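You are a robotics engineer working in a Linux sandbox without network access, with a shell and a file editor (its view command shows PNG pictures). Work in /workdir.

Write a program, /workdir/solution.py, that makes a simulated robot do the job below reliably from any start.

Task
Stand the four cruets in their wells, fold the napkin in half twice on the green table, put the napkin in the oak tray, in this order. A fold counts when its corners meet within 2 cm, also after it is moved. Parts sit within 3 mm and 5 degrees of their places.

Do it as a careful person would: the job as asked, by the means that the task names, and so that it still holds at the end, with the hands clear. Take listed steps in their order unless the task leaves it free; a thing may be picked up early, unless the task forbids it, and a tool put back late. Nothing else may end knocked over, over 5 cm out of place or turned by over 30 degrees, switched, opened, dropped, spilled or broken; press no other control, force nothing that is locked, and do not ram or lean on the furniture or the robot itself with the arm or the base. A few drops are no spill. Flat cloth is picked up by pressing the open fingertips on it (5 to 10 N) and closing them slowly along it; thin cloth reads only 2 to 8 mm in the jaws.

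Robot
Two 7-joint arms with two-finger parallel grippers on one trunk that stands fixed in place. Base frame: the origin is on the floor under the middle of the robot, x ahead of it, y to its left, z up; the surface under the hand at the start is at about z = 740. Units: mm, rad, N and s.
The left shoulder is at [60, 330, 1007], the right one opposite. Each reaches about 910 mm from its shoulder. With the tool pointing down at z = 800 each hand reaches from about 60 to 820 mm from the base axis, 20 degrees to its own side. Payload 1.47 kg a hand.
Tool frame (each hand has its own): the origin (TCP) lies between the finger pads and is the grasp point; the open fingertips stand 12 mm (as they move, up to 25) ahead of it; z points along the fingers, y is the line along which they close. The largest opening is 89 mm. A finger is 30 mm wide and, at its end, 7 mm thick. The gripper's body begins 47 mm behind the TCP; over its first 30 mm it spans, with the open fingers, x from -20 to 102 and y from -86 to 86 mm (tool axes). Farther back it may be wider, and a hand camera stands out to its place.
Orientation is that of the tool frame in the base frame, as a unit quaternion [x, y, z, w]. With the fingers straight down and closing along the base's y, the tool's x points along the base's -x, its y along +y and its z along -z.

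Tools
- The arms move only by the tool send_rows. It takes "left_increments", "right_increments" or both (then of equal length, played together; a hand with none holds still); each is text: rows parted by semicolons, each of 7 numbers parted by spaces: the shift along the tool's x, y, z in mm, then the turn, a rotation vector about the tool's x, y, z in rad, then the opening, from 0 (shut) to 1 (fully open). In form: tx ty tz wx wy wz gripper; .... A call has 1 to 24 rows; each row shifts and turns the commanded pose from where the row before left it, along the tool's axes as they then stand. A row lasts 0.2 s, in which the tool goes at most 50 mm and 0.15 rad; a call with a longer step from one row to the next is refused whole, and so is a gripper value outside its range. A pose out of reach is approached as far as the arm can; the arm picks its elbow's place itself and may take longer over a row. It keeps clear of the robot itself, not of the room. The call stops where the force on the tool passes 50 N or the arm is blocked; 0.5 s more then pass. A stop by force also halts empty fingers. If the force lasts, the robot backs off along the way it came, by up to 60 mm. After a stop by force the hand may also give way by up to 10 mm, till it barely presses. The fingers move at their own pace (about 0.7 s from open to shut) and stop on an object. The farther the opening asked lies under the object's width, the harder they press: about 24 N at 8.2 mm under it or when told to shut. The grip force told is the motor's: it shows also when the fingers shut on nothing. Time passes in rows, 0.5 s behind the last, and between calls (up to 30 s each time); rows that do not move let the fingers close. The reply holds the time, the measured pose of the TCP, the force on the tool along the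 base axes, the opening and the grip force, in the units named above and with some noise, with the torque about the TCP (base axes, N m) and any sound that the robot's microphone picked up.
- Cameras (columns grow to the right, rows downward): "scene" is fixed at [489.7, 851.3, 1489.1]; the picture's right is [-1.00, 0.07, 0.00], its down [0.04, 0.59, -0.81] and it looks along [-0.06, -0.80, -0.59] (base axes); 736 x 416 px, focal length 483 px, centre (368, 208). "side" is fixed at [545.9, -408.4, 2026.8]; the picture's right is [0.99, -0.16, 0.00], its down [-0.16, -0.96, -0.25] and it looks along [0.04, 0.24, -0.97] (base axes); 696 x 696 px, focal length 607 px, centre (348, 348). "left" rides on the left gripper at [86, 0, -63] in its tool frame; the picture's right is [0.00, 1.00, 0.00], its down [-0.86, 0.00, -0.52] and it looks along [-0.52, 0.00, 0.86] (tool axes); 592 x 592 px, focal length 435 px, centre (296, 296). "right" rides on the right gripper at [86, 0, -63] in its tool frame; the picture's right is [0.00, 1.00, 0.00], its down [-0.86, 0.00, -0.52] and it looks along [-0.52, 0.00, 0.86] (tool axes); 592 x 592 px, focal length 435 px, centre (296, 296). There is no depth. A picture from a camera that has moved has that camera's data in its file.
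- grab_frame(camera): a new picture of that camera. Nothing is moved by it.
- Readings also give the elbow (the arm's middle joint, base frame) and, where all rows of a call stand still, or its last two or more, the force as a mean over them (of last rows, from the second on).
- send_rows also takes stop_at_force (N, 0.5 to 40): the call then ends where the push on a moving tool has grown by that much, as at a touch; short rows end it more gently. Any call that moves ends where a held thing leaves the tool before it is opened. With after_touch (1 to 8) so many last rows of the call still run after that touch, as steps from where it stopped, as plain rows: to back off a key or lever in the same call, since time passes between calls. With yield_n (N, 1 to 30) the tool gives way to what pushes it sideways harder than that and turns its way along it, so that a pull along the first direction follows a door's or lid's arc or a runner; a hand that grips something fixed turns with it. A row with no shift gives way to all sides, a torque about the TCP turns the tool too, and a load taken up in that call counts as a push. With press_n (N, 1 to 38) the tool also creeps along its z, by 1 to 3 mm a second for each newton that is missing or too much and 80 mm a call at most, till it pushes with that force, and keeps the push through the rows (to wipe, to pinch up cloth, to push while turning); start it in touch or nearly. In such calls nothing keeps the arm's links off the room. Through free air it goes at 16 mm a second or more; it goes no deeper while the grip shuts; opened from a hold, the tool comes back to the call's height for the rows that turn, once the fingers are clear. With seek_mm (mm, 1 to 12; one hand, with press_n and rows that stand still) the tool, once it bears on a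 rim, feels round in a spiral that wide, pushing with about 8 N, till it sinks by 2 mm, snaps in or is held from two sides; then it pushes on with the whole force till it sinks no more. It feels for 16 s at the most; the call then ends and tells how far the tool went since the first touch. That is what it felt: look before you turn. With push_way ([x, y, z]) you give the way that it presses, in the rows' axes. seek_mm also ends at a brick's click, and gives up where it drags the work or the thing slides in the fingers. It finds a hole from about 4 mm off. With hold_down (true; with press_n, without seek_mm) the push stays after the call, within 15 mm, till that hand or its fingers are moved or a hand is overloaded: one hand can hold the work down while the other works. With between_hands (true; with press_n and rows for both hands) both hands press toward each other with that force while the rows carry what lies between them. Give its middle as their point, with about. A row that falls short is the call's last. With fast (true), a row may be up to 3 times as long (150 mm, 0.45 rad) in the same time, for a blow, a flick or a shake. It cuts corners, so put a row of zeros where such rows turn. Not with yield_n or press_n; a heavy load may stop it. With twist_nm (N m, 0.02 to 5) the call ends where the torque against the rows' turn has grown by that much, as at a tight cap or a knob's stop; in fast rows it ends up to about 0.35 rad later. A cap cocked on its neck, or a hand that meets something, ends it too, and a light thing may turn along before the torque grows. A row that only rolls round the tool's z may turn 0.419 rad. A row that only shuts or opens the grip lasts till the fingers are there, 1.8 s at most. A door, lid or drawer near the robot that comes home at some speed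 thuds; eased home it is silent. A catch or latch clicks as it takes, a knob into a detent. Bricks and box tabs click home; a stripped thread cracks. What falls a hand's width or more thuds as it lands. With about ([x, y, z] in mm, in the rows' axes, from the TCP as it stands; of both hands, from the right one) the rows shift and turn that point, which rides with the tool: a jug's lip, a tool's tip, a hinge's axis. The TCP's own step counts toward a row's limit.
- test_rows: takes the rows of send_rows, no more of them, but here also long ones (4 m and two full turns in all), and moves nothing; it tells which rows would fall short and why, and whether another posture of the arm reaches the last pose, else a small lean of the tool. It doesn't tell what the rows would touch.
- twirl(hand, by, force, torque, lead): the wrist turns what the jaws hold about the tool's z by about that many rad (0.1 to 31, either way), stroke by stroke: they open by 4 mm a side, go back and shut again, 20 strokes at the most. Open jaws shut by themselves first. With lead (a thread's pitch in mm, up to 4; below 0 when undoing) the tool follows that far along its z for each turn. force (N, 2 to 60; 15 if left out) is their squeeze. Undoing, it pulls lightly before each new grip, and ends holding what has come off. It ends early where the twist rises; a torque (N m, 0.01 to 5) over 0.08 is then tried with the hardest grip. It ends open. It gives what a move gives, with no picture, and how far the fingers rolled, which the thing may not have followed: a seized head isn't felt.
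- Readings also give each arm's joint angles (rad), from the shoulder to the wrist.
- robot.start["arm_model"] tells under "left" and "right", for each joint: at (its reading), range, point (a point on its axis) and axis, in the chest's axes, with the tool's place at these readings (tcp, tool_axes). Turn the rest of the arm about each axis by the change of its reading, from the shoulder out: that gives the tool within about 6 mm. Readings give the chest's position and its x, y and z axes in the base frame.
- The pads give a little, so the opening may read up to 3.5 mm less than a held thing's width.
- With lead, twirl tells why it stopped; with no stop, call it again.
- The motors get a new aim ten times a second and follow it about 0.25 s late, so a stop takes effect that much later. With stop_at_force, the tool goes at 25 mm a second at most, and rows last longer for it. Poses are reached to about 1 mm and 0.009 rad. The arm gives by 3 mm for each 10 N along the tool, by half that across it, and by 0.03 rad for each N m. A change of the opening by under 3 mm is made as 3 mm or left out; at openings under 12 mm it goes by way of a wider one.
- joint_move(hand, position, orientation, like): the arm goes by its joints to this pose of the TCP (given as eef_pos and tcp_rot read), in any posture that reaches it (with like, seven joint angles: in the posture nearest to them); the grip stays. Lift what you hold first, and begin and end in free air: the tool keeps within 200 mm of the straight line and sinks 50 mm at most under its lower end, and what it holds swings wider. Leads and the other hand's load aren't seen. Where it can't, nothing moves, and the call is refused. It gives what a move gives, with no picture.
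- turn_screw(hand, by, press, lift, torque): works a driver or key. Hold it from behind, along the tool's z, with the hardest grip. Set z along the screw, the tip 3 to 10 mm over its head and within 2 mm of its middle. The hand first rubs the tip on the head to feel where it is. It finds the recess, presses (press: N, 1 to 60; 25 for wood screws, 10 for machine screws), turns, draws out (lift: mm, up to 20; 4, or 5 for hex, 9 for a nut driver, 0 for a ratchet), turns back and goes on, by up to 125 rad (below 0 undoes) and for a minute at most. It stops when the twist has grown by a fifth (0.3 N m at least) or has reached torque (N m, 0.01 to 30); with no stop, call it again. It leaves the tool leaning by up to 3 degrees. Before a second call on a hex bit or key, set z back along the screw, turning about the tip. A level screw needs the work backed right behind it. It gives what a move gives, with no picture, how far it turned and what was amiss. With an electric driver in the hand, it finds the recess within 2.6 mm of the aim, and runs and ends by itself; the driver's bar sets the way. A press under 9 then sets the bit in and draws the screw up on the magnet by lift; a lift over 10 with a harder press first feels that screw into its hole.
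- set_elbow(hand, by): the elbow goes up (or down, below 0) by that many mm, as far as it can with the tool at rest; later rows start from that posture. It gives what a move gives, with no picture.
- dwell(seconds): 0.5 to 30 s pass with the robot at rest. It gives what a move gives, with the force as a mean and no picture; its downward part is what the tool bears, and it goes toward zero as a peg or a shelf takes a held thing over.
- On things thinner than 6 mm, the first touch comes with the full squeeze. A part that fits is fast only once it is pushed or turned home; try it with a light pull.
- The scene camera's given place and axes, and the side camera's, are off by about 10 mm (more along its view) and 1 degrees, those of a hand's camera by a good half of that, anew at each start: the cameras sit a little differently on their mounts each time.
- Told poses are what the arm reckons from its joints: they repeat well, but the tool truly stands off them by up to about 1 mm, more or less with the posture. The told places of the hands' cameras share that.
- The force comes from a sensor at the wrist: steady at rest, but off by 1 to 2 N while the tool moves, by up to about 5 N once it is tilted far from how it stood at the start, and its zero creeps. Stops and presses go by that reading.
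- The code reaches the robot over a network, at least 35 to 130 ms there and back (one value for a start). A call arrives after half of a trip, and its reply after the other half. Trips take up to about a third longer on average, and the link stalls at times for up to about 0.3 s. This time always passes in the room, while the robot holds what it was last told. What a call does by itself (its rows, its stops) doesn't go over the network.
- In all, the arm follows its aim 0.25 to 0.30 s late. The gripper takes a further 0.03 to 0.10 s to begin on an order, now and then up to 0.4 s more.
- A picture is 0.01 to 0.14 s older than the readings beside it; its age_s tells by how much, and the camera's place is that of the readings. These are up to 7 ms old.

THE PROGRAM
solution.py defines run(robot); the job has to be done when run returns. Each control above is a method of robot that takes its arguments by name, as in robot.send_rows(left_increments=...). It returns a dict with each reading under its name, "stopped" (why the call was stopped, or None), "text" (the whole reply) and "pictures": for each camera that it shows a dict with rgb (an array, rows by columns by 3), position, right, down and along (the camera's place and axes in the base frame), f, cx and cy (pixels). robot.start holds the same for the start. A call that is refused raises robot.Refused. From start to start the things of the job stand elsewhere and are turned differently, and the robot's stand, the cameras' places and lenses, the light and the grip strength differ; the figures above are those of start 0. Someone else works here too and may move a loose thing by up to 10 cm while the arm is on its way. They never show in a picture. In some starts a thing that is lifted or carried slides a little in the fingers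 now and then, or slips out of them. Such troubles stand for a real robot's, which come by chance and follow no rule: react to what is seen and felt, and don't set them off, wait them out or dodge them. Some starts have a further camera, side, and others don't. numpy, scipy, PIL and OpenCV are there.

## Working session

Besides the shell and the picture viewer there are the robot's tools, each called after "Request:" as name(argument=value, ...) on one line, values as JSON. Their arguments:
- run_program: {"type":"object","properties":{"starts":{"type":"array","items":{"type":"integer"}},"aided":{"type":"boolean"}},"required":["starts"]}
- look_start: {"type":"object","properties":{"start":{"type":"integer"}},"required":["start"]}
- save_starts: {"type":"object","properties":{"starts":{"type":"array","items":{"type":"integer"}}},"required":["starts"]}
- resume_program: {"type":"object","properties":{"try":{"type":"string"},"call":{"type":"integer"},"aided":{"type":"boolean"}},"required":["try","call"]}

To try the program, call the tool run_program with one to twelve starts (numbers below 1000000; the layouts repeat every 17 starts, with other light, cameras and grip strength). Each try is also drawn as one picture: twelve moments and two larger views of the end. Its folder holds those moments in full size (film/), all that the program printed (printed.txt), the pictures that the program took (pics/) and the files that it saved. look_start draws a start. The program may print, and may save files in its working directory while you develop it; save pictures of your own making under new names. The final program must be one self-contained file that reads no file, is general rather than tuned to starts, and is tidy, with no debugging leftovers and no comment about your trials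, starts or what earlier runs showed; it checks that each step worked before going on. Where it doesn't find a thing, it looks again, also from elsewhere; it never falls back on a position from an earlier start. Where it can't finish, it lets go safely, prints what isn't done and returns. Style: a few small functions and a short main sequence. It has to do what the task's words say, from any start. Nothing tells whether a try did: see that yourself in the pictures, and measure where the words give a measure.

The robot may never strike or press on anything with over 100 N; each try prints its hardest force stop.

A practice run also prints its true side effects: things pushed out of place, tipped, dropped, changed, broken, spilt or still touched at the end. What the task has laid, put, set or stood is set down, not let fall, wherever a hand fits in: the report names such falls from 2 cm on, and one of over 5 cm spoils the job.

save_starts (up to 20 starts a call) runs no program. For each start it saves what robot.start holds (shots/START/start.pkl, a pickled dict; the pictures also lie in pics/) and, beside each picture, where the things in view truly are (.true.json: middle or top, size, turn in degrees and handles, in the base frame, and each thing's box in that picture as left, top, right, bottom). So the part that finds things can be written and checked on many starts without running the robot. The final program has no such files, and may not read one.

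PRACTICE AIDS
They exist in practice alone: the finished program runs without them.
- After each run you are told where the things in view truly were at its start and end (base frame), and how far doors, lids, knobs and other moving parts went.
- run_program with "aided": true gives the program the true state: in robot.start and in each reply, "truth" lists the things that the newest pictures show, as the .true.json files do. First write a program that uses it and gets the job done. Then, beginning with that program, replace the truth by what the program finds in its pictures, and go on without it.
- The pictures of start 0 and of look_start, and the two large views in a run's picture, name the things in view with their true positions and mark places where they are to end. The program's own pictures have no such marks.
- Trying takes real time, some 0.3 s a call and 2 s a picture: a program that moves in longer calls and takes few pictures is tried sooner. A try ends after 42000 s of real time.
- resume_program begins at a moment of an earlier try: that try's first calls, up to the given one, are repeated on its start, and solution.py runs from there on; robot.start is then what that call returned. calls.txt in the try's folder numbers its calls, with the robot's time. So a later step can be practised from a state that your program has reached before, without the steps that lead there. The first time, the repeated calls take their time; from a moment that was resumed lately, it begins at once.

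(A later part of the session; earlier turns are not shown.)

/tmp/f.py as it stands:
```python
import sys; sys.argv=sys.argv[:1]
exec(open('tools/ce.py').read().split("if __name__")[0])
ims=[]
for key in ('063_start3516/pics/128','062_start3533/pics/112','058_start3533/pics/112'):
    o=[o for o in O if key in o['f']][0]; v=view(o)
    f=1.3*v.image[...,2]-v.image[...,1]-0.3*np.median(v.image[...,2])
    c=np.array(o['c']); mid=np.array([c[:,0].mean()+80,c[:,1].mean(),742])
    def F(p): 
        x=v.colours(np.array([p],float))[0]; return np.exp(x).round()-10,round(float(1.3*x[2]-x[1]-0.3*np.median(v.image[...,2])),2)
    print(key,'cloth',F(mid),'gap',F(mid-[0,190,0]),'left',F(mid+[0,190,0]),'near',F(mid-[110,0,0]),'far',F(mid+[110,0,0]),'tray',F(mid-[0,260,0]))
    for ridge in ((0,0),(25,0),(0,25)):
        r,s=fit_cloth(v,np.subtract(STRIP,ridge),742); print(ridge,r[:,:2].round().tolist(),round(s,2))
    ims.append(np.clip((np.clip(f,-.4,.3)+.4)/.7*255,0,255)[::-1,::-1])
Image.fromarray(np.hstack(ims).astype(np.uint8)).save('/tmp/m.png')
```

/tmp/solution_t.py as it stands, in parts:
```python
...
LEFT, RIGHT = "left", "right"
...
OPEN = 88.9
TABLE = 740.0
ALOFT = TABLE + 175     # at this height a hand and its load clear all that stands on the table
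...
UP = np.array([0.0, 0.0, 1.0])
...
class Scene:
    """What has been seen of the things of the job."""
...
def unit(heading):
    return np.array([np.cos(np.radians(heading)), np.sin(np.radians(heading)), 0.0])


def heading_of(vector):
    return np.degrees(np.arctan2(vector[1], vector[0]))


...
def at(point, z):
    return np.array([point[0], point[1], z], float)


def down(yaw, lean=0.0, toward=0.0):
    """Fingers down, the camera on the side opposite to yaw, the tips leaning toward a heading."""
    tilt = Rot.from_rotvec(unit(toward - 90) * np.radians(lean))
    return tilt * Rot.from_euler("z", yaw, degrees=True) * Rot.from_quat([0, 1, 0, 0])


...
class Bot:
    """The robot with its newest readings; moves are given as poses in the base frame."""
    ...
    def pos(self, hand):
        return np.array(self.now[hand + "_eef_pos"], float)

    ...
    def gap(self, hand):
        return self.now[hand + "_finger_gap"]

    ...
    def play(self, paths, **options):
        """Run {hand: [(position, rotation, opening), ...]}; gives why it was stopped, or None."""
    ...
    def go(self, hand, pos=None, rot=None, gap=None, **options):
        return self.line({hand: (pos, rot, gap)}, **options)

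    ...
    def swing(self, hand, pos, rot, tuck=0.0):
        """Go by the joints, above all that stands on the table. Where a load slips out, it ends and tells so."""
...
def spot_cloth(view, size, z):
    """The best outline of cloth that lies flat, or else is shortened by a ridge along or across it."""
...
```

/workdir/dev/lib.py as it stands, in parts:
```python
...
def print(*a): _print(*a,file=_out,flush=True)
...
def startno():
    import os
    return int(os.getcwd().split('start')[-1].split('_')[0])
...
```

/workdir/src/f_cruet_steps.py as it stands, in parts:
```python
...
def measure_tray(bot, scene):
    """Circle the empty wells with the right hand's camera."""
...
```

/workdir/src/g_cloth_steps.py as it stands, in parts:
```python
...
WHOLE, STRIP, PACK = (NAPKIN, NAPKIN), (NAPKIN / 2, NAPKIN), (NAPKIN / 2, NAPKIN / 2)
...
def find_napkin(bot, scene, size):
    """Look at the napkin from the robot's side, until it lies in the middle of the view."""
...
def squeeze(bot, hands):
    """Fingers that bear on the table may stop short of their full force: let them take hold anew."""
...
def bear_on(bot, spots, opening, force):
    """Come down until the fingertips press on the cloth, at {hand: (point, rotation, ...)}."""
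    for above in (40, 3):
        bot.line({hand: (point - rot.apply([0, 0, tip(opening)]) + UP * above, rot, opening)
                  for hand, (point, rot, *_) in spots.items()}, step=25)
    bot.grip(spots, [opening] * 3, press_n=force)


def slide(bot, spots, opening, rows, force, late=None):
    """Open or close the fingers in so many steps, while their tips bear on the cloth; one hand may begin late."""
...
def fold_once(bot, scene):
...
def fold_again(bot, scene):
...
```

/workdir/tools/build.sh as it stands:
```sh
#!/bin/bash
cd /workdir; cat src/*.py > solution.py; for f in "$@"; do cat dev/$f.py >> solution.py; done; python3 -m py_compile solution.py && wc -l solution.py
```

View /tmp/a.png

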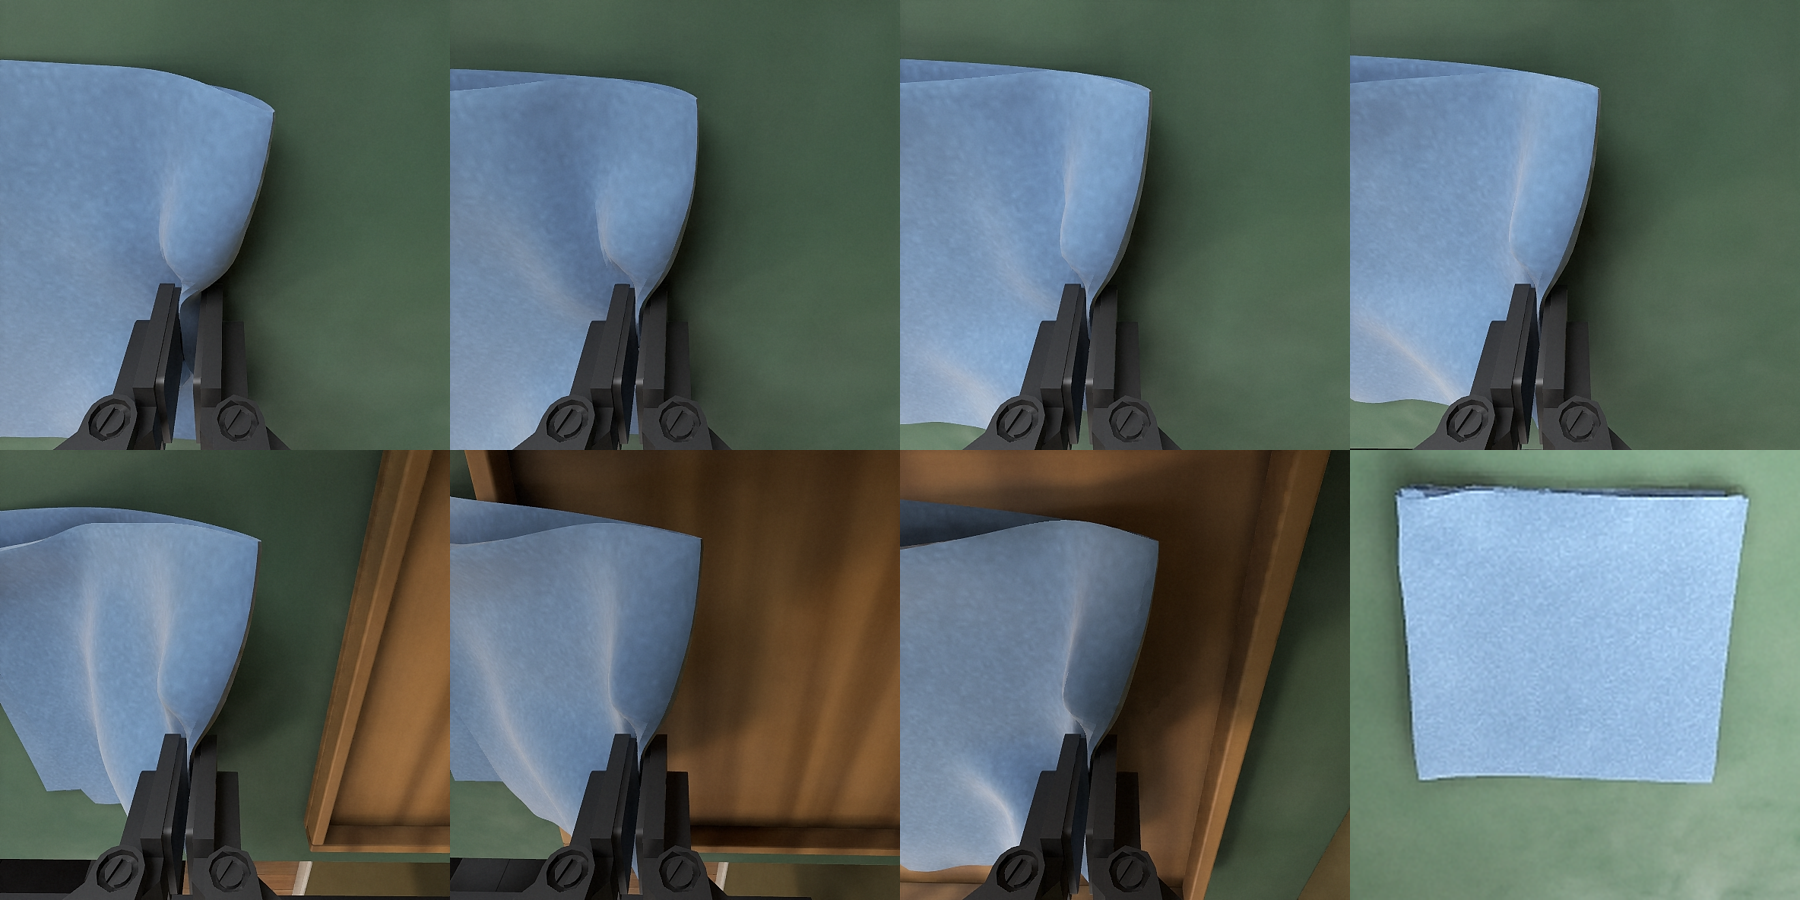

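```bash
cd /workdir && python3 - <<'E'
import glob,re,numpy as np
rows=[]
for d in sorted(glob.glob('runs/0[4-9]*')):
    try: A=open(d+'/all.txt').read().split('\n'); L=open(d+'/log.txt').read()
    except: continue
    idx=[i for i,l in enumerate(A) if "['pinch'] send_rows r" in l and ' l [' not in l and "['bear_on']" in A[i-1]]
    if not idx: continue
    end=re.search(r'END.*all (\d+)',L)
    for i in idx:
        g=re.search(r'gap (\S+) (\S+)',A[i]); n=0; seq=[]
        while i+1+n<len(A) and "['squeeze']" in A[i+1+n]: seq.append(re.search(r'gap (\S+) (\S+)',A[i+1+n]).groups()); n+=1
        g2=re.search(r'gap (\S+) (\S+)',A[i+1+n]) if i+1+n<len(A) else None
        call=int(A[i].split()[0])
        before=[m for m in re.finditer(r'^(\d+) t\d+ spot_cloth.*all (\d+)',L,re.M) if int(m[1])<call]
        rows.append((d[5:],float(g[1]),float(g[2]),n,seq,g2 and g2.groups(),before and int(before[-1][2]),end and int(end[1])))
print(len(rows),'regrips',sum(r[3]>0 for r in rows))
for r in rows:
    if r[3]>0 or (r[7] or 0)>14: print(r)
ok=[r for r in rows if r[3]==0]; print(np.percentile([r[1] for r in ok],[0,10,50,90,100]),np.percentile([r[2] for r in ok],[0,10,50,90,100]))
E
```

```text
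128 regrips 51
('041_start3542', 6.5, 12.1, 1, [('3.1', '27.5')], ('3.1', '28.2'), 14, 6)
('041_start3544', 7.6, 14.6, 2, [('4.6', '8.4'), ('3.4', '17.3')], ('3.4', '16.6'), 13, 5)
('041_start3547', 4.5, 7.2, 1, [('3.6', '16.8')], ('3.1', '28.1'), 14, 7)
('041_start3548', 4.9, 6.0, 1, [('3.2', '28.1')], ('3.2', '28.2'), 14, 7)
('047_start3579', 7.8, 10.8, 1, [('3.1', '28.7')], ('3.1', '27.8'), 13, 5)
('047_start3581', 6.5, 6.4, 1, [('3.2', '27.2')], ('3.2', '28.2'), 12, 5)
('047_start3595', 6.3, 10.1, 1, [('3.3', '27.7')], ('3.0', '28.0'), 16, 8)
('047_start3596', 8.3, 11.0, 1, [('3.1', '28.2')], ('3.1', '28.2'), 17, 6)
('047_start3598', 6.9, 8.2, 2, [('4.3', '7.4'), ('3.6', '17.7')], ('3.6', '17.4'), 18, 7)
('047_start3601', 6.8, 9.2, 2, [('4.4', '9.4'), ('3.1', '27.9')], ('3.1', '28.1'), 13, 6)
('048_start3578', 8.0, 25.1, 0, [], ('3.6', '13.2'), 28, 25)
('048_start3578', 8.0, 23.9, 0, [], ('3.6', '11.4'), 28, 25)
('048_start3578', 2.4, 27.9, 0, [], ('2.4', '27.8'), 26, 25)
('048_start3578', 12.0, 25.9, 0, [], ('12.0', '25.4'), 26, 25)
('048_start3578', 12.0, 24.8, 0, [], ('12.4', '25.0'), 26, 25)
('049_start3578', 8.4, 25.1, 0, [], ('3.2', '27.7'), 28, 28)
('050_start3578', 7.2, 24.1, 0, [], ('3.2', '27.7'), 28, 28)
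('055_start3605', 7.1, 11.2, 1, [('3.6', '19.9')], ('3.6', '20.0'), 14, 5)
('057_start3611', 1.9, 8.0, 1, [('1.9', '20.0')], ('1.9', '20.2'), 117, 146)
('057_start3611', 1.9, 7.9, 1, [('1.9', '19.5')], ('1.9', '19.3'), 118, 146)
('057_start3611', 7.3, 5.8, 1, [('1.9', '20.2')], ('1.9', '19.9'), 116, 146)
('057_start3611', 2.7, 20.0, 0, [], ('1.9', '19.8'), 115, 146)
('058_start3516', 7.8, 12.4, 1, [('3.7', '21.0')], ('3.7', '20.6'), 17, 12)
('058_start3527', 6.5, 9.2, 2, [('4.3', '7.4'), ('3.6', '20.8')], ('3.6', '20.2'), 13, 8)
('058_start3533', 6.9, 9.2, 2, [('3.6', '7.1'), ('2.6', '27.6')], ('2.6', '26.9'), 107, 100)
('058_start3538', 4.8, 8.2, 1, [('3.3', '27.6')], ('3.3', '28.0'), 14, 10)
('064_start3527', 2.2, 21.4, 0, [], ('2.2', '20.7'), 62, 50)
('064_start3527', 8.3, 10.4, 1, [('2.2', '20.7')], ('2.2', '20.9'), 55, 50)
('064_start3527', 7.9, 10.4, 1, [('2.2', '20.4')], ('2.2', '20.9'), 52, 50)
('064_start3527', 7.9, 11.8, 1, [('2.2', '20.7')], ('2.2', '21.1'), 51, 50)
('064_start3528', 2.0, 25.6, 0, [], ('2.0', '25.0'), 61, 39)
('064_start3528', 6.5, 3.4, 2, [('3.1', '8.7'), ('3.1', '17.1')], ('3.1', '17.1'), 59, 39)
('064_start3538', 4.0, 4.3, 2, [('2.0', '10.5'), ('2.0', '27.5')], ('2.0', '27.5'), 51, 39)
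('064_start3538', 6.4, 10.3, 1, [('2.0', '27.8')], ('2.0', '28.3'), 44, 39)
('064_start3538', 6.4, 13.0, 1, [('2.0', '27.4')], ('2.0', '27.5'), 42, 39)
('064_start3538', 4.4, 7.6, 2, [('2.0', '13.6'), ('2.0', '27.9')], ('2.0', '27.3'), 41, 39)
('064_start3540', 3.5, 21.3, 0, [], ('3.2', '20.6'), 40, 37)
('065_start3525', 3.9, 13.0, 1, [('3.6', '16.7')], ('3.6', '17.6'), 10, 4)
('065_start3528', 7.1, 9.3, 1, [('3.7', '28.0')], ('3.1', '27.6'), 10, 6)
('065_start3538', 4.0, 8.0, 1, [('3.5', '19.3')], ('3.5', '19.5'), 14, 6)
('067_start3518', 8.4, 12.6, 1, [('3.6', '22.0')], ('3.6', '22.0'), 11, 7)
('067_start3533', 4.3, 8.7, 1, [('3.3', '28.1')], ('3.3', '28.3'), 17, 6)
('067_start3535', 6.5, 10.5, 1, [('3.5', '28.0')], ('3.5', '27.5'), 26, 35)
('067_start3538', 4.8, 7.8, 1, [('3.3', '28.2')], ('3.3', '28.5'), 12, 6)
('067_start3540', 7.0, 10.5, 1, [('3.5', '20.8')], ('3.5', '21.2'), 15, 5)
('068_start3523', 4.3, 13.9, 2, [('4.1', '14.3'), ('4.1', '16.4')], ('4.1', '15.8'), 15, 5)
('068_start3525', 7.3, 10.8, 1, [('3.1', '28.4')], ('3.1', '27.9'), 9, 6)
('068_start3527', 7.2, 10.9, 1, [('3.6', '21.1')], ('3.6', '20.9'), 11, 7)
('068_start3538', 5.3, 6.2, 1, [('3.3', '28.2')], ('3.3', '27.7'), 10, 8)
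('068_start3540', 6.7, 10.9, 1, [('3.5', '20.6')], ('3.5', '21.2'), 11, 5)
('083_start3676', 7.6, 7.3, 1, [('3.2', '28.2')], ('3.2', '27.9'), [], 41)
('085_start3571', 4.8, 5.7, 1, [('3.2', '27.3')], ('3.2', '26.8'), 9, 4)
('085_start3605', 8.0, 7.6, 1, [('3.2', '20.3')], ('3.2', '19.4'), 7, 27)
('085_start3654', 5.0, 4.0, 1, [('3.6', '28.3')], ('3.6', '27.5'), 29, 12)
('085_start3666', 7.2, 9.3, 1, [('3.2', '26.7')], ('3.2', '26.8'), 10, 5)
('085_start3691', 7.2, 9.3, 1, [('3.2', '27.7')], ('3.2', '27.6'), 10, 6)
('090_start3521', 7.6, 9.3, 1, [('3.7', '21.0')], ('3.7', '21.2'), 14, 6)
('090_start3525', 8.1, 27.2, 0, [], ('3.1', '27.7'), 22, 33)
('090_start3538', 6.4, 9.8, 2, [('4.4', '8.4'), ('3.3', '27.6')], ('3.3', '28.0'), 12, 6)
('090_start3540', 7.0, 14.9, 1, [('3.5', '20.7')], ('3.5', '20.9'), 29, 7)
('090_start3545', 7.2, 8.5, 1, [('3.6', '28.3')], ('3.6', '27.9'), 12, 6)
('094_start3550', 7.6, 8.8, 1, [('3.1', '25.0')], ('3.1', '25.4'), 13, 7)
('094_start3705', 7.1, 8.0, 1, [('3.7', '27.8')], ('3.7', '27.5'), 12, 46)
[ 2.   3.5  4.   8.  12. ] [16.   17.52 24.4  28.1  28.6 ]
```

```bash
cd /workdir && python3 - <<'E'
import glob,re,numpy as np,collections
R=collections.defaultdict(list)
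for d in sorted(glob.glob('runs/0[6-9]*')):
    try: A=open(d+'/all.txt').read().split('\n')
    except: continue
    for i,l in enumerate(A):
        if "['pinch'] send_rows" in l and "['bear_on']" in A[i-1]:
            dt=float(l.split()[1])-float(A[i-1].split()[1])
            gs=re.findall(r' ([lr]) \[.*?gap (\S+) (\S+)',l)
            prev=[a for a in A[max(0,i-8):i] if 'lay_' in a or 'take_pack' in a]
            kind=re.search(r"\['(\w+)",prev[-1])[1] if prev else ('span' if len(gs)==2 else '?')
            for h,g,f in gs: R[kind].append((float(g),float(f),dt))
for k,v in R.items():
    v=np.array(v); w=v[v[:,1]<15]
    print(k,len(v),'weak',len(w),'dt',np.median(v[:,2]).round(1))
    print('   setpoints',np.sort((v[:,0]-v[:,1]/2.93).round(1))[::max(1,len(v)//40)].tolist())
    print('   weak',w[:25,:2].tolist())
E
```

```text
lay_strip 494 weak 164 dt 9.4
   setpoints [-7.9, -7.7, -7.7, -7.6, -7.6, -7.6, -7.6, -7.6, -7.5, -7.5, -7.5, -7.5, -7.4, -7.4, -7.4, -7.2, -6.0, -5.6, -5.5, -5.4, -5.3, -5.3, -5.2, -5.2, -5.1, -5.1, -5.0, -4.9, -3.8, 0.3, 0.9, 1.1, 1.2, 1.3, 1.4, 1.5, 1.6, 1.6, 1.7, 2.0, 2.5, 4.2]
   weak [[2.5, 2.5], [2.3, 3.8], [2.9, 1.9], [4.8, 2.5], [2.3, 2.2], [2.3, 3.1], [2.3, 3.6], [2.4, 3.3], [2.4, 3.2], [3.9, 3.8], [2.5, 2.3], [2.5, 5.0], [2.7, 3.6], [2.5, 2.8], [2.5, 3.3], [2.3, 3.0], [2.8, 2.7], [2.5, 4.6], [2.3, 3.6], [2.3, 3.7], [3.0, 2.5], [3.2, 2.1], [2.5, 4.0], [2.5, 2.6], [2.4, 3.4]]
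span 244 weak 152 dt 2.8
   setpoints [-7.9, -7.7, -7.6, -7.2, -6.6, -6.3, -6.0, -5.9, -5.8, -5.6, -5.2, -4.7, -4.3, -3.9, -3.3, -2.4, -0.6, -0.3, -0.1, 0.0, 0.2, 0.5, 0.7, 1.0, 1.2, 1.5, 1.8, 2.9, 3.4, 3.8, 4.3, 4.8, 5.1, 5.4, 5.7, 5.9, 6.1, 6.4, 6.7, 7.1, 8.9]
   weak [[8.5, 4.1], [6.3, 14.7], [4.1, 13.4], [8.5, 3.1], [3.7, 6.4], [8.4, 5.5], [8.7, 6.0], [8.0, 2.6], [6.9, 3.2], [8.5, 5.8], [6.9, 3.5], [7.6, 2.7], [7.6, 4.4], [8.1, 6.7], [6.9, 3.9], [6.8, 4.8], [7.6, 6.0], [2.4, 14.9], [4.3, 14.4], [7.3, 2.6], [3.1, 12.7], [3.6, 12.1], [8.3, 6.0], [6.0, 4.8], [6.1, 3.3]]
lay_pack 306 weak 205 dt 2.1
   setpoints [-7.9, -6.9, -6.7, -6.3, -5.6, -5.3, -4.7, -4.2, -4.0, -3.8, -3.1, -2.4, -1.7, -1.4, -0.5, -0.3, 0.1, 0.2, 0.4, 0.6, 0.8, 1.0, 1.1, 1.2, 1.3, 1.5, 1.6, 1.8, 2.0, 2.1, 2.2, 2.4, 2.5, 2.8, 3.1, 3.4, 3.6, 3.9, 4.1, 4.4, 5.1, 5.4, 5.8, 11.9]
   weak [[6.5, 2.2], [8.1, 6.6], [6.9, 3.8], [8.1, 6.8], [8.1, 7.0], [6.8, 4.2], [7.2, 7.4], [7.5, 6.6], [7.6, 6.7], [6.9, 2.9], [6.8, 5.0], [5.5, 4.8], [8.0, 4.4], [6.4, 8.6], [6.3, 2.8], [5.9, 5.8], [7.0, 4.6], [5.9, 4.9], [5.1, 3.6], [2.1, 11.6], [5.5, 3.0], [2.1, 14.0], [4.8, 1.8], [6.4, 5.1], [3.5, 14.7]]
take_pack 81 weak 33 dt 2.8
   setpoints [-6.7, -6.0, -6.0, -6.0, -5.9, -5.9, -5.8, -5.7, -5.5, -4.6, -3.8, -3.5, -3.4, -3.3, -3.1, -3.0, -2.7, -1.6, -1.5, -0.5, 0.3, 0.6, 1.3, 1.5, 1.6, 1.8, 2.0, 2.1, 2.6, 2.9, 3.0, 3.2, 3.5, 3.6, 3.9, 4.0, 4.3, 4.4, 4.6, 5.1, 5.4]
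   weak [[8.3, 10.4], [7.9, 10.4], [7.9, 11.8], [6.5, 3.4], [4.0, 4.3], [6.4, 10.3], [6.4, 13.0], [4.4, 7.6], [3.9, 13.0], [7.1, 9.3], [4.0, 8.0], [8.4, 12.6], [4.3, 8.7], [6.5, 10.5], [4.8, 7.8], [7.0, 10.5], [4.3, 13.9], [7.3, 10.8], [7.2, 10.9], [5.3, 6.2], [6.7, 10.9], [7.6, 7.3], [4.8, 5.7], [8.0, 7.6], [5.0, 4.0]]
```

```bash
cd /workdir && cat dev/e50.py | head -70 | cut -c1-220
```

```text
# repeated laying of the doubled strip without letting go
def _pk(bot):
    r=bot.robot.grab_frame(camera='right')
    t=[t for t in r['truth'] if t['name']=='napkin']
    if not t: return None
    c=np.array(t[0]['own_corners']); return [[round(x) for x in d] for d in (c[3]-c[0],c[2]-c[1],c[1]-c[0])]
def _lay(bot,ends,rots,heading,lean,side=0):
    paths = {hand: [] for hand in ends}
    for t in np.linspace(0, 1, 13):
        ahead, height = (np.interp(t, [0, 0.4, 0.92, 1], way) for way in ([-235, -135, -14, 0], [162, 140, 15, 10]))
        trailing = Rot.from_rotvec(unit(heading + 90) * np.radians(lean * max(0, t - 0.3) / 0.7))
        for hand, end in ends.items():
            rot = trailing * rots[hand]
            paths[hand].append((end + unit(heading) * ahead + [side*ahead/235,0,0] + UP * height - rot.apply([0, 0, 25]), rot, 0))
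    bot.line({hand: (at(bot.pos(hand),TABLE+197), rots[hand], None) for hand in ends}, step=30)
    bot.line({hand: (path[0][0] + UP * 14, path[0][1], None) for hand, path in paths.items()}, step=30)
    hang=_pk(bot)
    bot.play(paths)
    return hang,_pk(bot),[round(bot.now[h+'_force'][0],1) for h in SIDE]
LV=[('nom',1,0),('slack',-3,0),('inw',1,-25),('outw',1,25)]
def _run(robot):
    k=startno()
    bot,scene=Bot(robot),Scene(); measure_tray(bot,scene)
    try:
        fold_once(bot,scene)
        again=k%2
        if again: _miss(bot,scene,True,14); restore_strip(bot,scene)
        spots=_spots(bot,scene,14); middle=scene.napkin.mean(axis=0); far,near=spots[LEFT][0],spots[RIGHT][0]
        held=pinch(bot,spots,48,10,1,{LEFT:2.2,RIGHT:2.75},RIGHT)
        print('LAY pinch',again,held,[round(thickness(bot,h),1) for h in SIDE],_pk(bot) if held else '')
        if not held: return
        for i in range(9):
            name,stretch,side=LV[0] if i==0 else LV[(i+k//2)%4]
            crease = np.array([FOLDING_PLACE[0] - 65, middle[1] - 40, TABLE])
            ends = {hand: crease + [(norm(far - near) / 2 + stretch) * SIDE[hand], 0, 0] for hand in SIDE}
            print('LAY',name,i,json.dumps(_lay(bot, ends, {LEFT: down(180, 10, 180), RIGHT: down(0, 14, 0)}, -90, 15, side)))
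        release(bot, ends, UP * 60 + unit(-90) * 35); print('LAY end',_pk(bot))
    except Failed as e: print('Stopped',e)
```

```bash
cd /workdir && cat > dev/e52.py <<'E'

# ways to finish the grip on the pack
def _pk(bot):
    r=bot.robot.grab_frame(camera='right')
    t=[t for t in r['truth'] if t['name']=='napkin']
    if not t: return None
    c=np.array(t[0]['own_corners'])[:,:2]; return [[round(x) for x in d] for d in (c[2]-c[1],c[1]-c[0],c[3]-c[0])]
def _gf(bot): return [bot.gap(RIGHT),bot.now['right_grasp_force']]
VS=['cur','raise','free','up']
def _run(robot):
    k=startno(); H=RIGHT
    bot,scene=Bot(robot),Scene(); measure_tray(bot,scene)
    try:
        fold_once(bot,scene); fold_again(bot,scene)
        for i in range(10):
            v=VS[(i+k)%4]
            far_right, _, _, near_right = scene.napkin
            inward = unit(heading_of(far_right - near_right) + 90)
            point, rot = at((far_right + near_right) / 2 + inward * 5, TABLE + 4), down(heading_of(inward) + 90)
            bot.swing(H, at(point, ALOFT), rot, 120); out=dict(v=v,i=i,s0=_pk(bot))
            spots={H:(point,rot,inward/2)}
            bear_on(bot,spots,50,12)
            if v in('cur','raise'): slide(bot,spots,0,10,12)
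            else: slide(bot,spots,12,8,12)
            out.update(g1=_gf(bot),s1=_pk(bot)); p,r,g=bot.pos(H),bot.rot(H),bot.gap(H)
            if v=='cur': bot.play({H:[(p,r,x) for x in (g+5,0,0)]})
            if v=='raise': bot.play({H:[(p+UP*2,r,x) for x in (0,0,g+5,0,0)]})
            if v=='free': bot.play({H:[(p,r,x) for x in (0,0)]})
            if v=='up': bot.play({H:[(p+UP*2,r,x) for x in (12,12,0,0)]})
            out.update(g2=_gf(bot)); squeeze(bot,[H]); out.update(s2=_pk(bot))
            bot.play({H: [(bot.pos(H) + UP * 18, bot.rot(H), 0)] * 5}); out.update(g3=_gf(bot))
            bot.go(H, at(bot.pos(H) - inward * 10, TABLE + 50), step=20)
            bot.go(H, at(bot.pos(H) - inward * 15, TABLE + 42), step=20); out.update(s3=_pk(bot))
            print('GRIP',json.dumps(out))
            bot.go(H, bot.pos(H) - inward * 5, None, 30, step=5)
            bot.go(H, bot.pos(H) - inward * 15 + UP * 40, step=10)
            bot.go(H, at(bot.pos(H), ALOFT), None, OPEN)
            find_napkin(bot, scene, PACK)
            if scene.napkin[[0,3],1].min()<scene.tray[1]+215: break
    except Failed as e: print('Stopped',e)
E
tools/build.sh log e52
```

```text
1371 solution.py
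```

Request:
run_program(starts=[3516,3521,3523,3525,3527,3528,3530,3533,3538,3540,3544,3545], aided=true)

```text
start 3516: the program ran to its end; ended at 247 s after 165 calls; force stops 0; side effects: none; picture: runs/097_start3516/film.png
truly, at the start (base frame, mm): salt shaker middle [550.0, 281.0, 771.0], turned -129.0 degrees; pepper shaker middle [653.0, 342.0, 773.0], turned 91.0 degrees; vinegar cruet middle [408.0, 330.0, 785.0], turned 124.0 degrees; oil cruet middle [737.0, 279.0, 785.0], turned -90.0 degrees; napkin middle [521.0, 6.0, 741.0], its own corners [[701.0, -150.0, 741.0], [675.0, 186.0, 741.0], [341.0, 160.0, 741.0], [363.0, -170.0, 741.0]], 100% lying open; green table top [695.0, -33.0, 740.0], turned 90.0 degrees; oak tray top [474.0, -330.0, 748.0], turned 90.0 degrees; oak tray middle [510.0, -330.0, 752.0], turned -90.0 degrees
truly, at the end (base frame, mm): salt shaker middle [550.0, 281.0, 771.0], turned -129.0 degrees; pepper shaker middle [653.0, 342.0, 773.0], turned 91.0 degrees; vinegar cruet middle [408.0, 330.0, 785.0], turned 124.0 degrees; oil cruet middle [737.0, 279.0, 785.0], turned -90.0 degrees; napkin middle [499.0, -41.0, 743.0], its own corners [[420.0, 41.0, 741.0], [419.0, 42.0, 742.0], [419.0, 41.0, 743.0], [418.0, 32.0, 741.0]], 25% lying open; green table top [695.0, -33.0, 740.0], turned 90.0 degrees; oak tray top [474.0, -330.0, 748.0], turned 90.0 degrees

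start 3521: the program ran to its end; ended at 252 s after 167 calls; force stops 0; side effects: none; picture: runs/097_start3521/film.png
truly, at the start (base frame, mm): salt shaker middle [296.0, 328.0, 771.0], turned -48.0 degrees; pepper shaker middle [296.0, 390.0, 773.0], turned -177.0 degrees; vinegar cruet middle [480.0, 376.0, 785.0], turned 64.0 degrees; oil cruet middle [706.0, 302.0, 785.0], turned 84.0 degrees; napkin middle [445.0, 82.0, 741.0], its own corners [[636.0, -60.0, 741.0], [586.0, 273.0, 741.0], [254.0, 222.0, 741.0], [300.0, -105.0, 741.0]], 100% lying open; green table top [595.0, 17.0, 740.0], turned 90.0 degrees; oak tray top [374.0, -280.0, 748.0], turned 90.0 degrees; oak tray middle [410.0, -280.0, 752.0], turned -90.0 degrees
truly, at the end (base frame, mm): salt shaker middle [296.0, 328.0, 771.0], turned -48.0 degrees; pepper shaker middle [296.0, 390.0, 773.0], turned -177.0 degrees; vinegar cruet middle [480.0, 376.0, 785.0], turned 64.0 degrees; oil cruet middle [706.0, 302.0, 785.0], turned 84.0 degrees; napkin middle [501.0, 12.0, 743.0], its own corners [[422.0, 91.0, 741.0], [419.0, 93.0, 742.0], [418.0, 92.0, 743.0], [417.0, 79.0, 741.0]], 25% lying open; green table top [595.0, 17.0, 740.0], turned 90.0 degrees; oak tray top [374.0, -280.0, 748.0], turned 90.0 degrees

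start 3523: the program ran to its end; ended at 276 s after 169 calls; force stops 0; side effects: none; picture: runs/097_start3523/film.png
truly, at the start (base frame, mm): salt shaker middle [575.0, 254.0, 771.0], turned 114.0 degrees; pepper shaker middle [456.0, 369.0, 773.0], turned 58.0 degrees; vinegar cruet middle [427.0, 229.0, 785.0], turned -125.0 degrees; oil cruet middle [605.0, 356.0, 785.0], turned -62.0 degrees; napkin middle [563.0, 6.0, 741.0], its own corners [[766.0, -120.0, 741.0], [689.0, 205.0, 741.0], [362.0, 130.0, 741.0], [435.0, -193.0, 741.0]], 100% lying open; green table top [745.0, -33.0, 740.0], turned 90.0 degrees; oak tray top [524.0, -330.0, 748.0], turned 90.0 degrees; oak tray middle [560.0, -330.0, 752.0], turned -90.0 degrees
truly, at the end (base frame, mm): salt shaker middle [575.0, 254.0, 771.0], turned 114.0 degrees; pepper shaker middle [456.0, 369.0, 773.0], turned 58.0 degrees; vinegar cruet middle [427.0, 229.0, 785.0], turned -125.0 degrees; oil cruet middle [605.0, 356.0, 785.0], turned -62.0 degrees; napkin middle [505.0, -32.0, 743.0], its own corners [[430.0, 52.0, 741.0], [431.0, 55.0, 742.0], [428.0, 55.0, 743.0], [425.0, 40.0, 741.0]], 26% lying open; green table top [745.0, -33.0, 740.0], turned 90.0 degrees; oak tray top [524.0, -330.0, 748.0], turned 90.0 degrees

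start 3525: the program ran to its end; ended at 211 s after 141 calls; force stops 0; side effects: none; picture: runs/097_start3525/film.png
truly, at the start (base frame, mm): salt shaker middle [663.0, 227.0, 771.0], turned 57.0 degrees; pepper shaker middle [487.0, 255.0, 773.0], turned 172.0 degrees; vinegar cruet middle [361.0, 366.0, 785.0], turned -7.0 degrees; oil cruet middle [251.0, 401.0, 785.0], turned -129.0 degrees; napkin middle [408.0, 55.0, 741.0], its own corners [[592.0, -96.0, 741.0], [558.0, 238.0, 741.0], [224.0, 204.0, 741.0], [254.0, -125.0, 741.0]], 100% lying open; green table top [595.0, -33.0, 740.0], turned 90.0 degrees; oak tray top [374.0, -330.0, 748.0], turned 90.0 degrees; oak tray middle [410.0, -330.0, 752.0], turned -90.0 degrees; tray leaflet middle [780.0, -297.0, 873.0], turned -95.0 degrees
truly, at the end (base frame, mm): salt shaker middle [663.0, 227.0, 771.0], turned 57.0 degrees; pepper shaker middle [487.0, 255.0, 773.0], turned 172.0 degrees; vinegar cruet middle [361.0, 366.0, 785.0], turned -7.0 degrees; oil cruet middle [251.0, 401.0, 785.0], turned -129.0 degrees; napkin middle [501.0, -30.0, 743.0], its own corners [[420.0, 51.0, 741.0], [420.0, 52.0, 742.0], [418.0, 48.0, 743.0], [416.0, 38.0, 741.0]], 26% lying open; green table top [595.0, -33.0, 740.0], turned 90.0 degrees; oak tray top [374.0, -330.0, 748.0], turned 90.0 degrees

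start 3527: the program ran to its end; ended at 245 s after 167 calls; force stops 0; side effects: none; picture: runs/097_start3527/film.png
truly, at the start (base frame, mm): salt shaker middle [315.0, 330.0, 771.0], turned -113.0 degrees; pepper shaker middle [484.0, 406.0, 773.0], turned 5.0 degrees; vinegar cruet middle [437.0, 273.0, 785.0], turned 61.0 degrees; oil cruet middle [549.0, 380.0, 785.0], turned -164.0 degrees; napkin middle [428.0, 4.0, 741.0], its own corners [[613.0, -146.0, 741.0], [577.0, 188.0, 741.0], [243.0, 152.0, 741.0], [275.0, -177.0, 741.0]], 100% lying open; green table top [595.0, -33.0, 740.0], turned 90.0 degrees; oak tray middle [410.0, -330.0, 752.0], turned -90.0 degrees; tray leaflet middle [802.0, -276.0, 873.0], turned -79.0 degrees
truly, at the end (base frame, mm): salt shaker middle [315.0, 330.0, 771.0], turned -113.0 degrees; pepper shaker middle [484.0, 406.0, 773.0], turned 5.0 degrees; vinegar cruet middle [437.0, 273.0, 785.0], turned 61.0 degrees; oil cruet middle [549.0, 380.0, 785.0], turned -164.0 degrees; napkin middle [504.0, -37.0, 743.0], its own corners [[418.0, 39.0, 741.0], [418.0, 41.0, 742.0], [418.0, 40.0, 743.0], [416.0, 27.0, 741.0]], 26% lying open; green table top [595.0, -33.0, 740.0], turned 90.0 degrees; oak tray top [374.0, -330.0, 748.0], turned 90.0 degrees

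start 3528: the program ran to its end; ended at 244 s after 161 calls; force stops 0; side effects: none; picture: runs/097_start3528/film.png
truly, at the start (base frame, mm): salt shaker middle [593.0, 268.0, 771.0], turned 111.0 degrees; pepper shaker middle [343.0, 316.0, 773.0], turned -168.0 degrees; vinegar cruet middle [490.0, 387.0, 785.0], turned 0.0 degrees; oil cruet middle [766.0, 340.0, 785.0], turned -51.0 degrees; napkin middle [447.0, 63.0, 741.0], its own corners [[642.0, -75.0, 741.0], [583.0, 256.0, 741.0], [254.0, 198.0, 741.0], [307.0, -129.0, 741.0]], 100% lying open; green table top [645.0, -33.0, 740.0], turned 90.0 degrees; oak tray top [424.0, -330.0, 748.0], turned 90.0 degrees; oak tray middle [460.0, -330.0, 752.0], turned -90.0 degrees
truly, at the end (base frame, mm): salt shaker middle [593.0, 268.0, 771.0], turned 111.0 degrees; pepper shaker middle [343.0, 316.0, 773.0], turned -168.0 degrees; vinegar cruet middle [490.0, 387.0, 785.0], turned 0.0 degrees; oil cruet middle [766.0, 340.0, 785.0], turned -51.0 degrees; napkin middle [496.0, -38.0, 743.0], its own corners [[415.0, 42.0, 741.0], [413.0, 44.0, 742.0], [392.0, 12.0, 741.0], [412.0, 29.0, 741.0]], 27% lying open; green table top [645.0, -33.0, 740.0], turned 90.0 degrees; oak tray top [424.0, -330.0, 748.0], turned 90.0 degrees

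start 3530: the program ran to its end; ended at 245 s after 163 calls; force stops 0; side effects: none; picture: runs/097_start3530/film.png
truly, at the start (base frame, mm): salt shaker middle [424.0, 228.0, 771.0], turned 151.0 degrees; pepper shaker middle [724.0, 218.0, 773.0], turned 13.0 degrees; vinegar cruet middle [520.0, 232.0, 785.0], turned 95.0 degrees; oil cruet middle [713.0, 292.0, 785.0], turned -131.0 degrees; napkin middle [518.0, 11.0, 741.0], its own corners [[707.0, -134.0, 741.0], [661.0, 200.0, 741.0], [329.0, 154.0, 741.0], [371.0, -174.0, 741.0]], 100% lying open; green table top [695.0, -33.0, 740.0], turned 90.0 degrees; oak tray top [474.0, -330.0, 748.0], turned 90.0 degrees; oak tray middle [510.0, -330.0, 752.0], turned -90.0 degrees
truly, at the end (base frame, mm): salt shaker middle [424.0, 228.0, 771.0], turned 151.0 degrees; pepper shaker middle [724.0, 218.0, 773.0], turned 13.0 degrees; vinegar cruet middle [520.0, 232.0, 785.0], turned 95.0 degrees; oil cruet middle [713.0, 292.0, 785.0], turned -131.0 degrees; napkin middle [505.0, -42.0, 743.0], its own corners [[420.0, 36.0, 742.0], [420.0, 38.0, 742.0], [419.0, 28.0, 743.0], [418.0, 26.0, 741.0]], 26% lying open; green table top [695.0, -33.0, 740.0], turned 90.0 degrees; oak tray top [474.0, -330.0, 748.0], turned 90.0 degrees

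start 3533: the program ran to its end; ended at 222 s after 144 calls; force stops 0; side effects: none; picture: runs/097_start3533/film.png
truly, at the start (base frame, mm): salt shaker middle [550.0, 281.0, 771.0], turned -129.0 degrees; pepper shaker middle [653.0, 342.0, 773.0], turned 91.0 degrees; vinegar cruet middle [408.0, 330.0, 785.0], turned 124.0 degrees; oil cruet middle [737.0, 279.0, 785.0], turned -90.0 degrees; napkin middle [521.0, 6.0, 741.0], its own corners [[701.0, -150.0, 741.0], [675.0, 186.0, 741.0], [341.0, 160.0, 741.0], [363.0, -170.0, 741.0]], 100% lying open; green table top [695.0, -33.0, 740.0], turned 90.0 degrees; oak tray top [474.0, -330.0, 748.0], turned 90.0 degrees; oak tray middle [510.0, -330.0, 752.0], turned -90.0 degrees; tray leaflet middle [841.0, -302.0, 873.0], turned -93.0 degrees
truly, at the end (base frame, mm): salt shaker middle [550.0, 281.0, 771.0], turned -129.0 degrees; pepper shaker middle [653.0, 342.0, 773.0], turned 91.0 degrees; vinegar cruet middle [408.0, 330.0, 785.0], turned 124.0 degrees; oil cruet middle [737.0, 279.0, 785.0], turned -90.0 degrees; napkin middle [510.0, -22.0, 743.0], its own corners [[444.0, 69.0, 741.0], [444.0, 73.0, 742.0], [444.0, 74.0, 743.0], [439.0, 60.0, 741.0]], 26% lying open; green table top [695.0, -33.0, 740.0], turned 90.0 degrees; oak tray top [474.0, -330.0, 748.0], turned 90.0 degrees

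start 3538: the program ran to its end; ended at 215 s after 142 calls; force stops 0; side effects: none; picture: runs/097_start3538/film.png
truly, at the start (base frame, mm): salt shaker middle [296.0, 328.0, 771.0], turned -48.0 degrees; pepper shaker middle [296.0, 390.0, 773.0], turned -177.0 degrees; vinegar cruet middle [480.0, 376.0, 785.0], turned 64.0 degrees; oil cruet middle [706.0, 302.0, 785.0], turned 84.0 degrees; napkin middle [445.0, 82.0, 741.0], its own corners [[636.0, -60.0, 741.0], [586.0, 273.0, 741.0], [254.0, 222.0, 741.0], [300.0, -105.0, 741.0]], 100% lying open; green table top [595.0, 17.0, 740.0], turned 90.0 degrees; oak tray top [374.0, -280.0, 748.0], turned 90.0 degrees; oak tray middle [410.0, -280.0, 752.0], turned -90.0 degrees
truly, at the end (base frame, mm): salt shaker middle [296.0, 328.0, 771.0], turned -48.0 degrees; pepper shaker middle [296.0, 390.0, 773.0], turned -177.0 degrees; vinegar cruet middle [480.0, 376.0, 785.0], turned 64.0 degrees; oil cruet middle [706.0, 302.0, 785.0], turned 84.0 degrees; napkin middle [499.0, 19.0, 743.0], its own corners [[417.0, 96.0, 741.0], [415.0, 98.0, 742.0], [414.0, 97.0, 743.0], [414.0, 85.0, 741.0]], 25% lying open; green table top [595.0, 17.0, 740.0], turned 90.0 degrees; oak tray top [374.0, -280.0, 748.0], turned 90.0 degrees

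start 3540: the program ran to its end; ended at 246 s after 167 calls; force stops 0; side effects: none; picture: runs/097_start3540/film.png
truly, at the start (base frame, mm): salt shaker middle [575.0, 254.0, 771.0], turned 114.0 degrees; pepper shaker middle [456.0, 369.0, 773.0], turned 58.0 degrees; vinegar cruet middle [427.0, 229.0, 785.0], turned -125.0 degrees; oil cruet middle [605.0, 356.0, 785.0], turned -62.0 degrees; napkin middle [563.0, 6.0, 741.0], its own corners [[766.0, -120.0, 741.0], [689.0, 205.0, 741.0], [362.0, 130.0, 741.0], [435.0, -193.0, 741.0]], 100% lying open; green table top [745.0, -33.0, 740.0], turned 90.0 degrees; oak tray top [524.0, -330.0, 748.0], turned 90.0 degrees; oak tray middle [560.0, -330.0, 752.0], turned -90.0 degrees
truly, at the end (base frame, mm): salt shaker middle [575.0, 254.0, 771.0], turned 114.0 degrees; pepper shaker middle [456.0, 369.0, 773.0], turned 58.0 degrees; vinegar cruet middle [427.0, 229.0, 785.0], turned -125.0 degrees; oil cruet middle [605.0, 356.0, 785.0], turned -62.0 degrees; napkin middle [490.0, -48.0, 743.0], its own corners [[412.0, 34.0, 741.0], [411.0, 34.0, 742.0], [410.0, 36.0, 743.0], [408.0, 23.0, 741.0]], 26% lying open; green table top [745.0, -33.0, 740.0], turned 90.0 degrees; oak tray top [524.0, -330.0, 748.0], turned 90.0 degrees

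start 3544: the program ran to its end; ended at 260 s after 168 calls; force stops 0; side effects: none; picture: runs/097_start3544/film.png
truly, at the start (base frame, mm): salt shaker middle [315.0, 330.0, 771.0], turned -113.0 degrees; pepper shaker middle [484.0, 406.0, 773.0], turned 5.0 degrees; vinegar cruet middle [437.0, 273.0, 785.0], turned 61.0 degrees; oil cruet middle [549.0, 380.0, 785.0], turned -164.0 degrees; napkin middle [428.0, 4.0, 741.0], its own corners [[613.0, -146.0, 741.0], [577.0, 188.0, 741.0], [243.0, 152.0, 741.0], [275.0, -177.0, 741.0]], 100% lying open; green table top [595.0, -33.0, 740.0], turned 90.0 degrees; oak tray top [374.0, -330.0, 748.0], turned 90.0 degrees; oak tray middle [410.0, -330.0, 752.0], turned -90.0 degrees; tray leaflet middle [802.0, -276.0, 873.0], turned -79.0 degrees
truly, at the end (base frame, mm): salt shaker middle [315.0, 330.0, 771.0], turned -113.0 degrees; pepper shaker middle [484.0, 406.0, 773.0], turned 5.0 degrees; vinegar cruet middle [437.0, 273.0, 785.0], turned 61.0 degrees; oil cruet middle [549.0, 380.0, 785.0], turned -164.0 degrees; napkin middle [501.0, -35.0, 743.0], its own corners [[427.0, 53.0, 742.0], [427.0, 56.0, 742.0], [414.0, 36.0, 742.0], [424.0, 45.0, 741.0]], 27% lying open; green table top [595.0, -33.0, 740.0], turned 90.0 degrees; oak tray top [374.0, -330.0, 748.0], turned 90.0 degrees

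start 3545: the program ran to its end; ended at 280 s after 168 calls; force stops 0; side effects: none; picture: runs/097_start3545/film.png
truly, at the start (base frame, mm): salt shaker middle [593.0, 268.0, 771.0], turned 112.0 degrees; pepper shaker middle [343.0, 316.0, 773.0], turned -168.0 degrees; vinegar cruet middle [490.0, 387.0, 785.0], turned 1.0 degrees; oil cruet middle [766.0, 340.0, 785.0], turned -51.0 degrees; napkin middle [447.0, 63.0, 741.0], its own corners [[642.0, -74.0, 741.0], [583.0, 257.0, 741.0], [253.0, 198.0, 741.0], [307.0, -129.0, 741.0]], 100% lying open; green table top [645.0, -33.0, 740.0], turned 90.0 degrees; oak tray top [424.0, -330.0, 748.0], turned 90.0 degrees; oak tray middle [460.0, -330.0, 752.0], turned -90.0 degrees; tray leaflet middle [850.0, -193.0, 873.0], turned -98.0 degrees
truly, at the end (base frame, mm): salt shaker middle [593.0, 268.0, 771.0], turned 112.0 degrees; pepper shaker middle [343.0, 316.0, 773.0], turned -168.0 degrees; vinegar cruet middle [490.0, 387.0, 785.0], turned 1.0 degrees; oil cruet middle [766.0, 340.0, 785.0], turned -51.0 degrees; napkin middle [503.0, -32.0, 743.0], its own corners [[428.0, 56.0, 741.0], [428.0, 57.0, 742.0], [425.0, 47.0, 743.0], [421.0, 42.0, 741.0]], 26% lying open; green table top [645.0, -33.0, 740.0], turned 90.0 degrees; oak tray top [424.0, -330.0, 748.0], turned 90.0 degrees
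```

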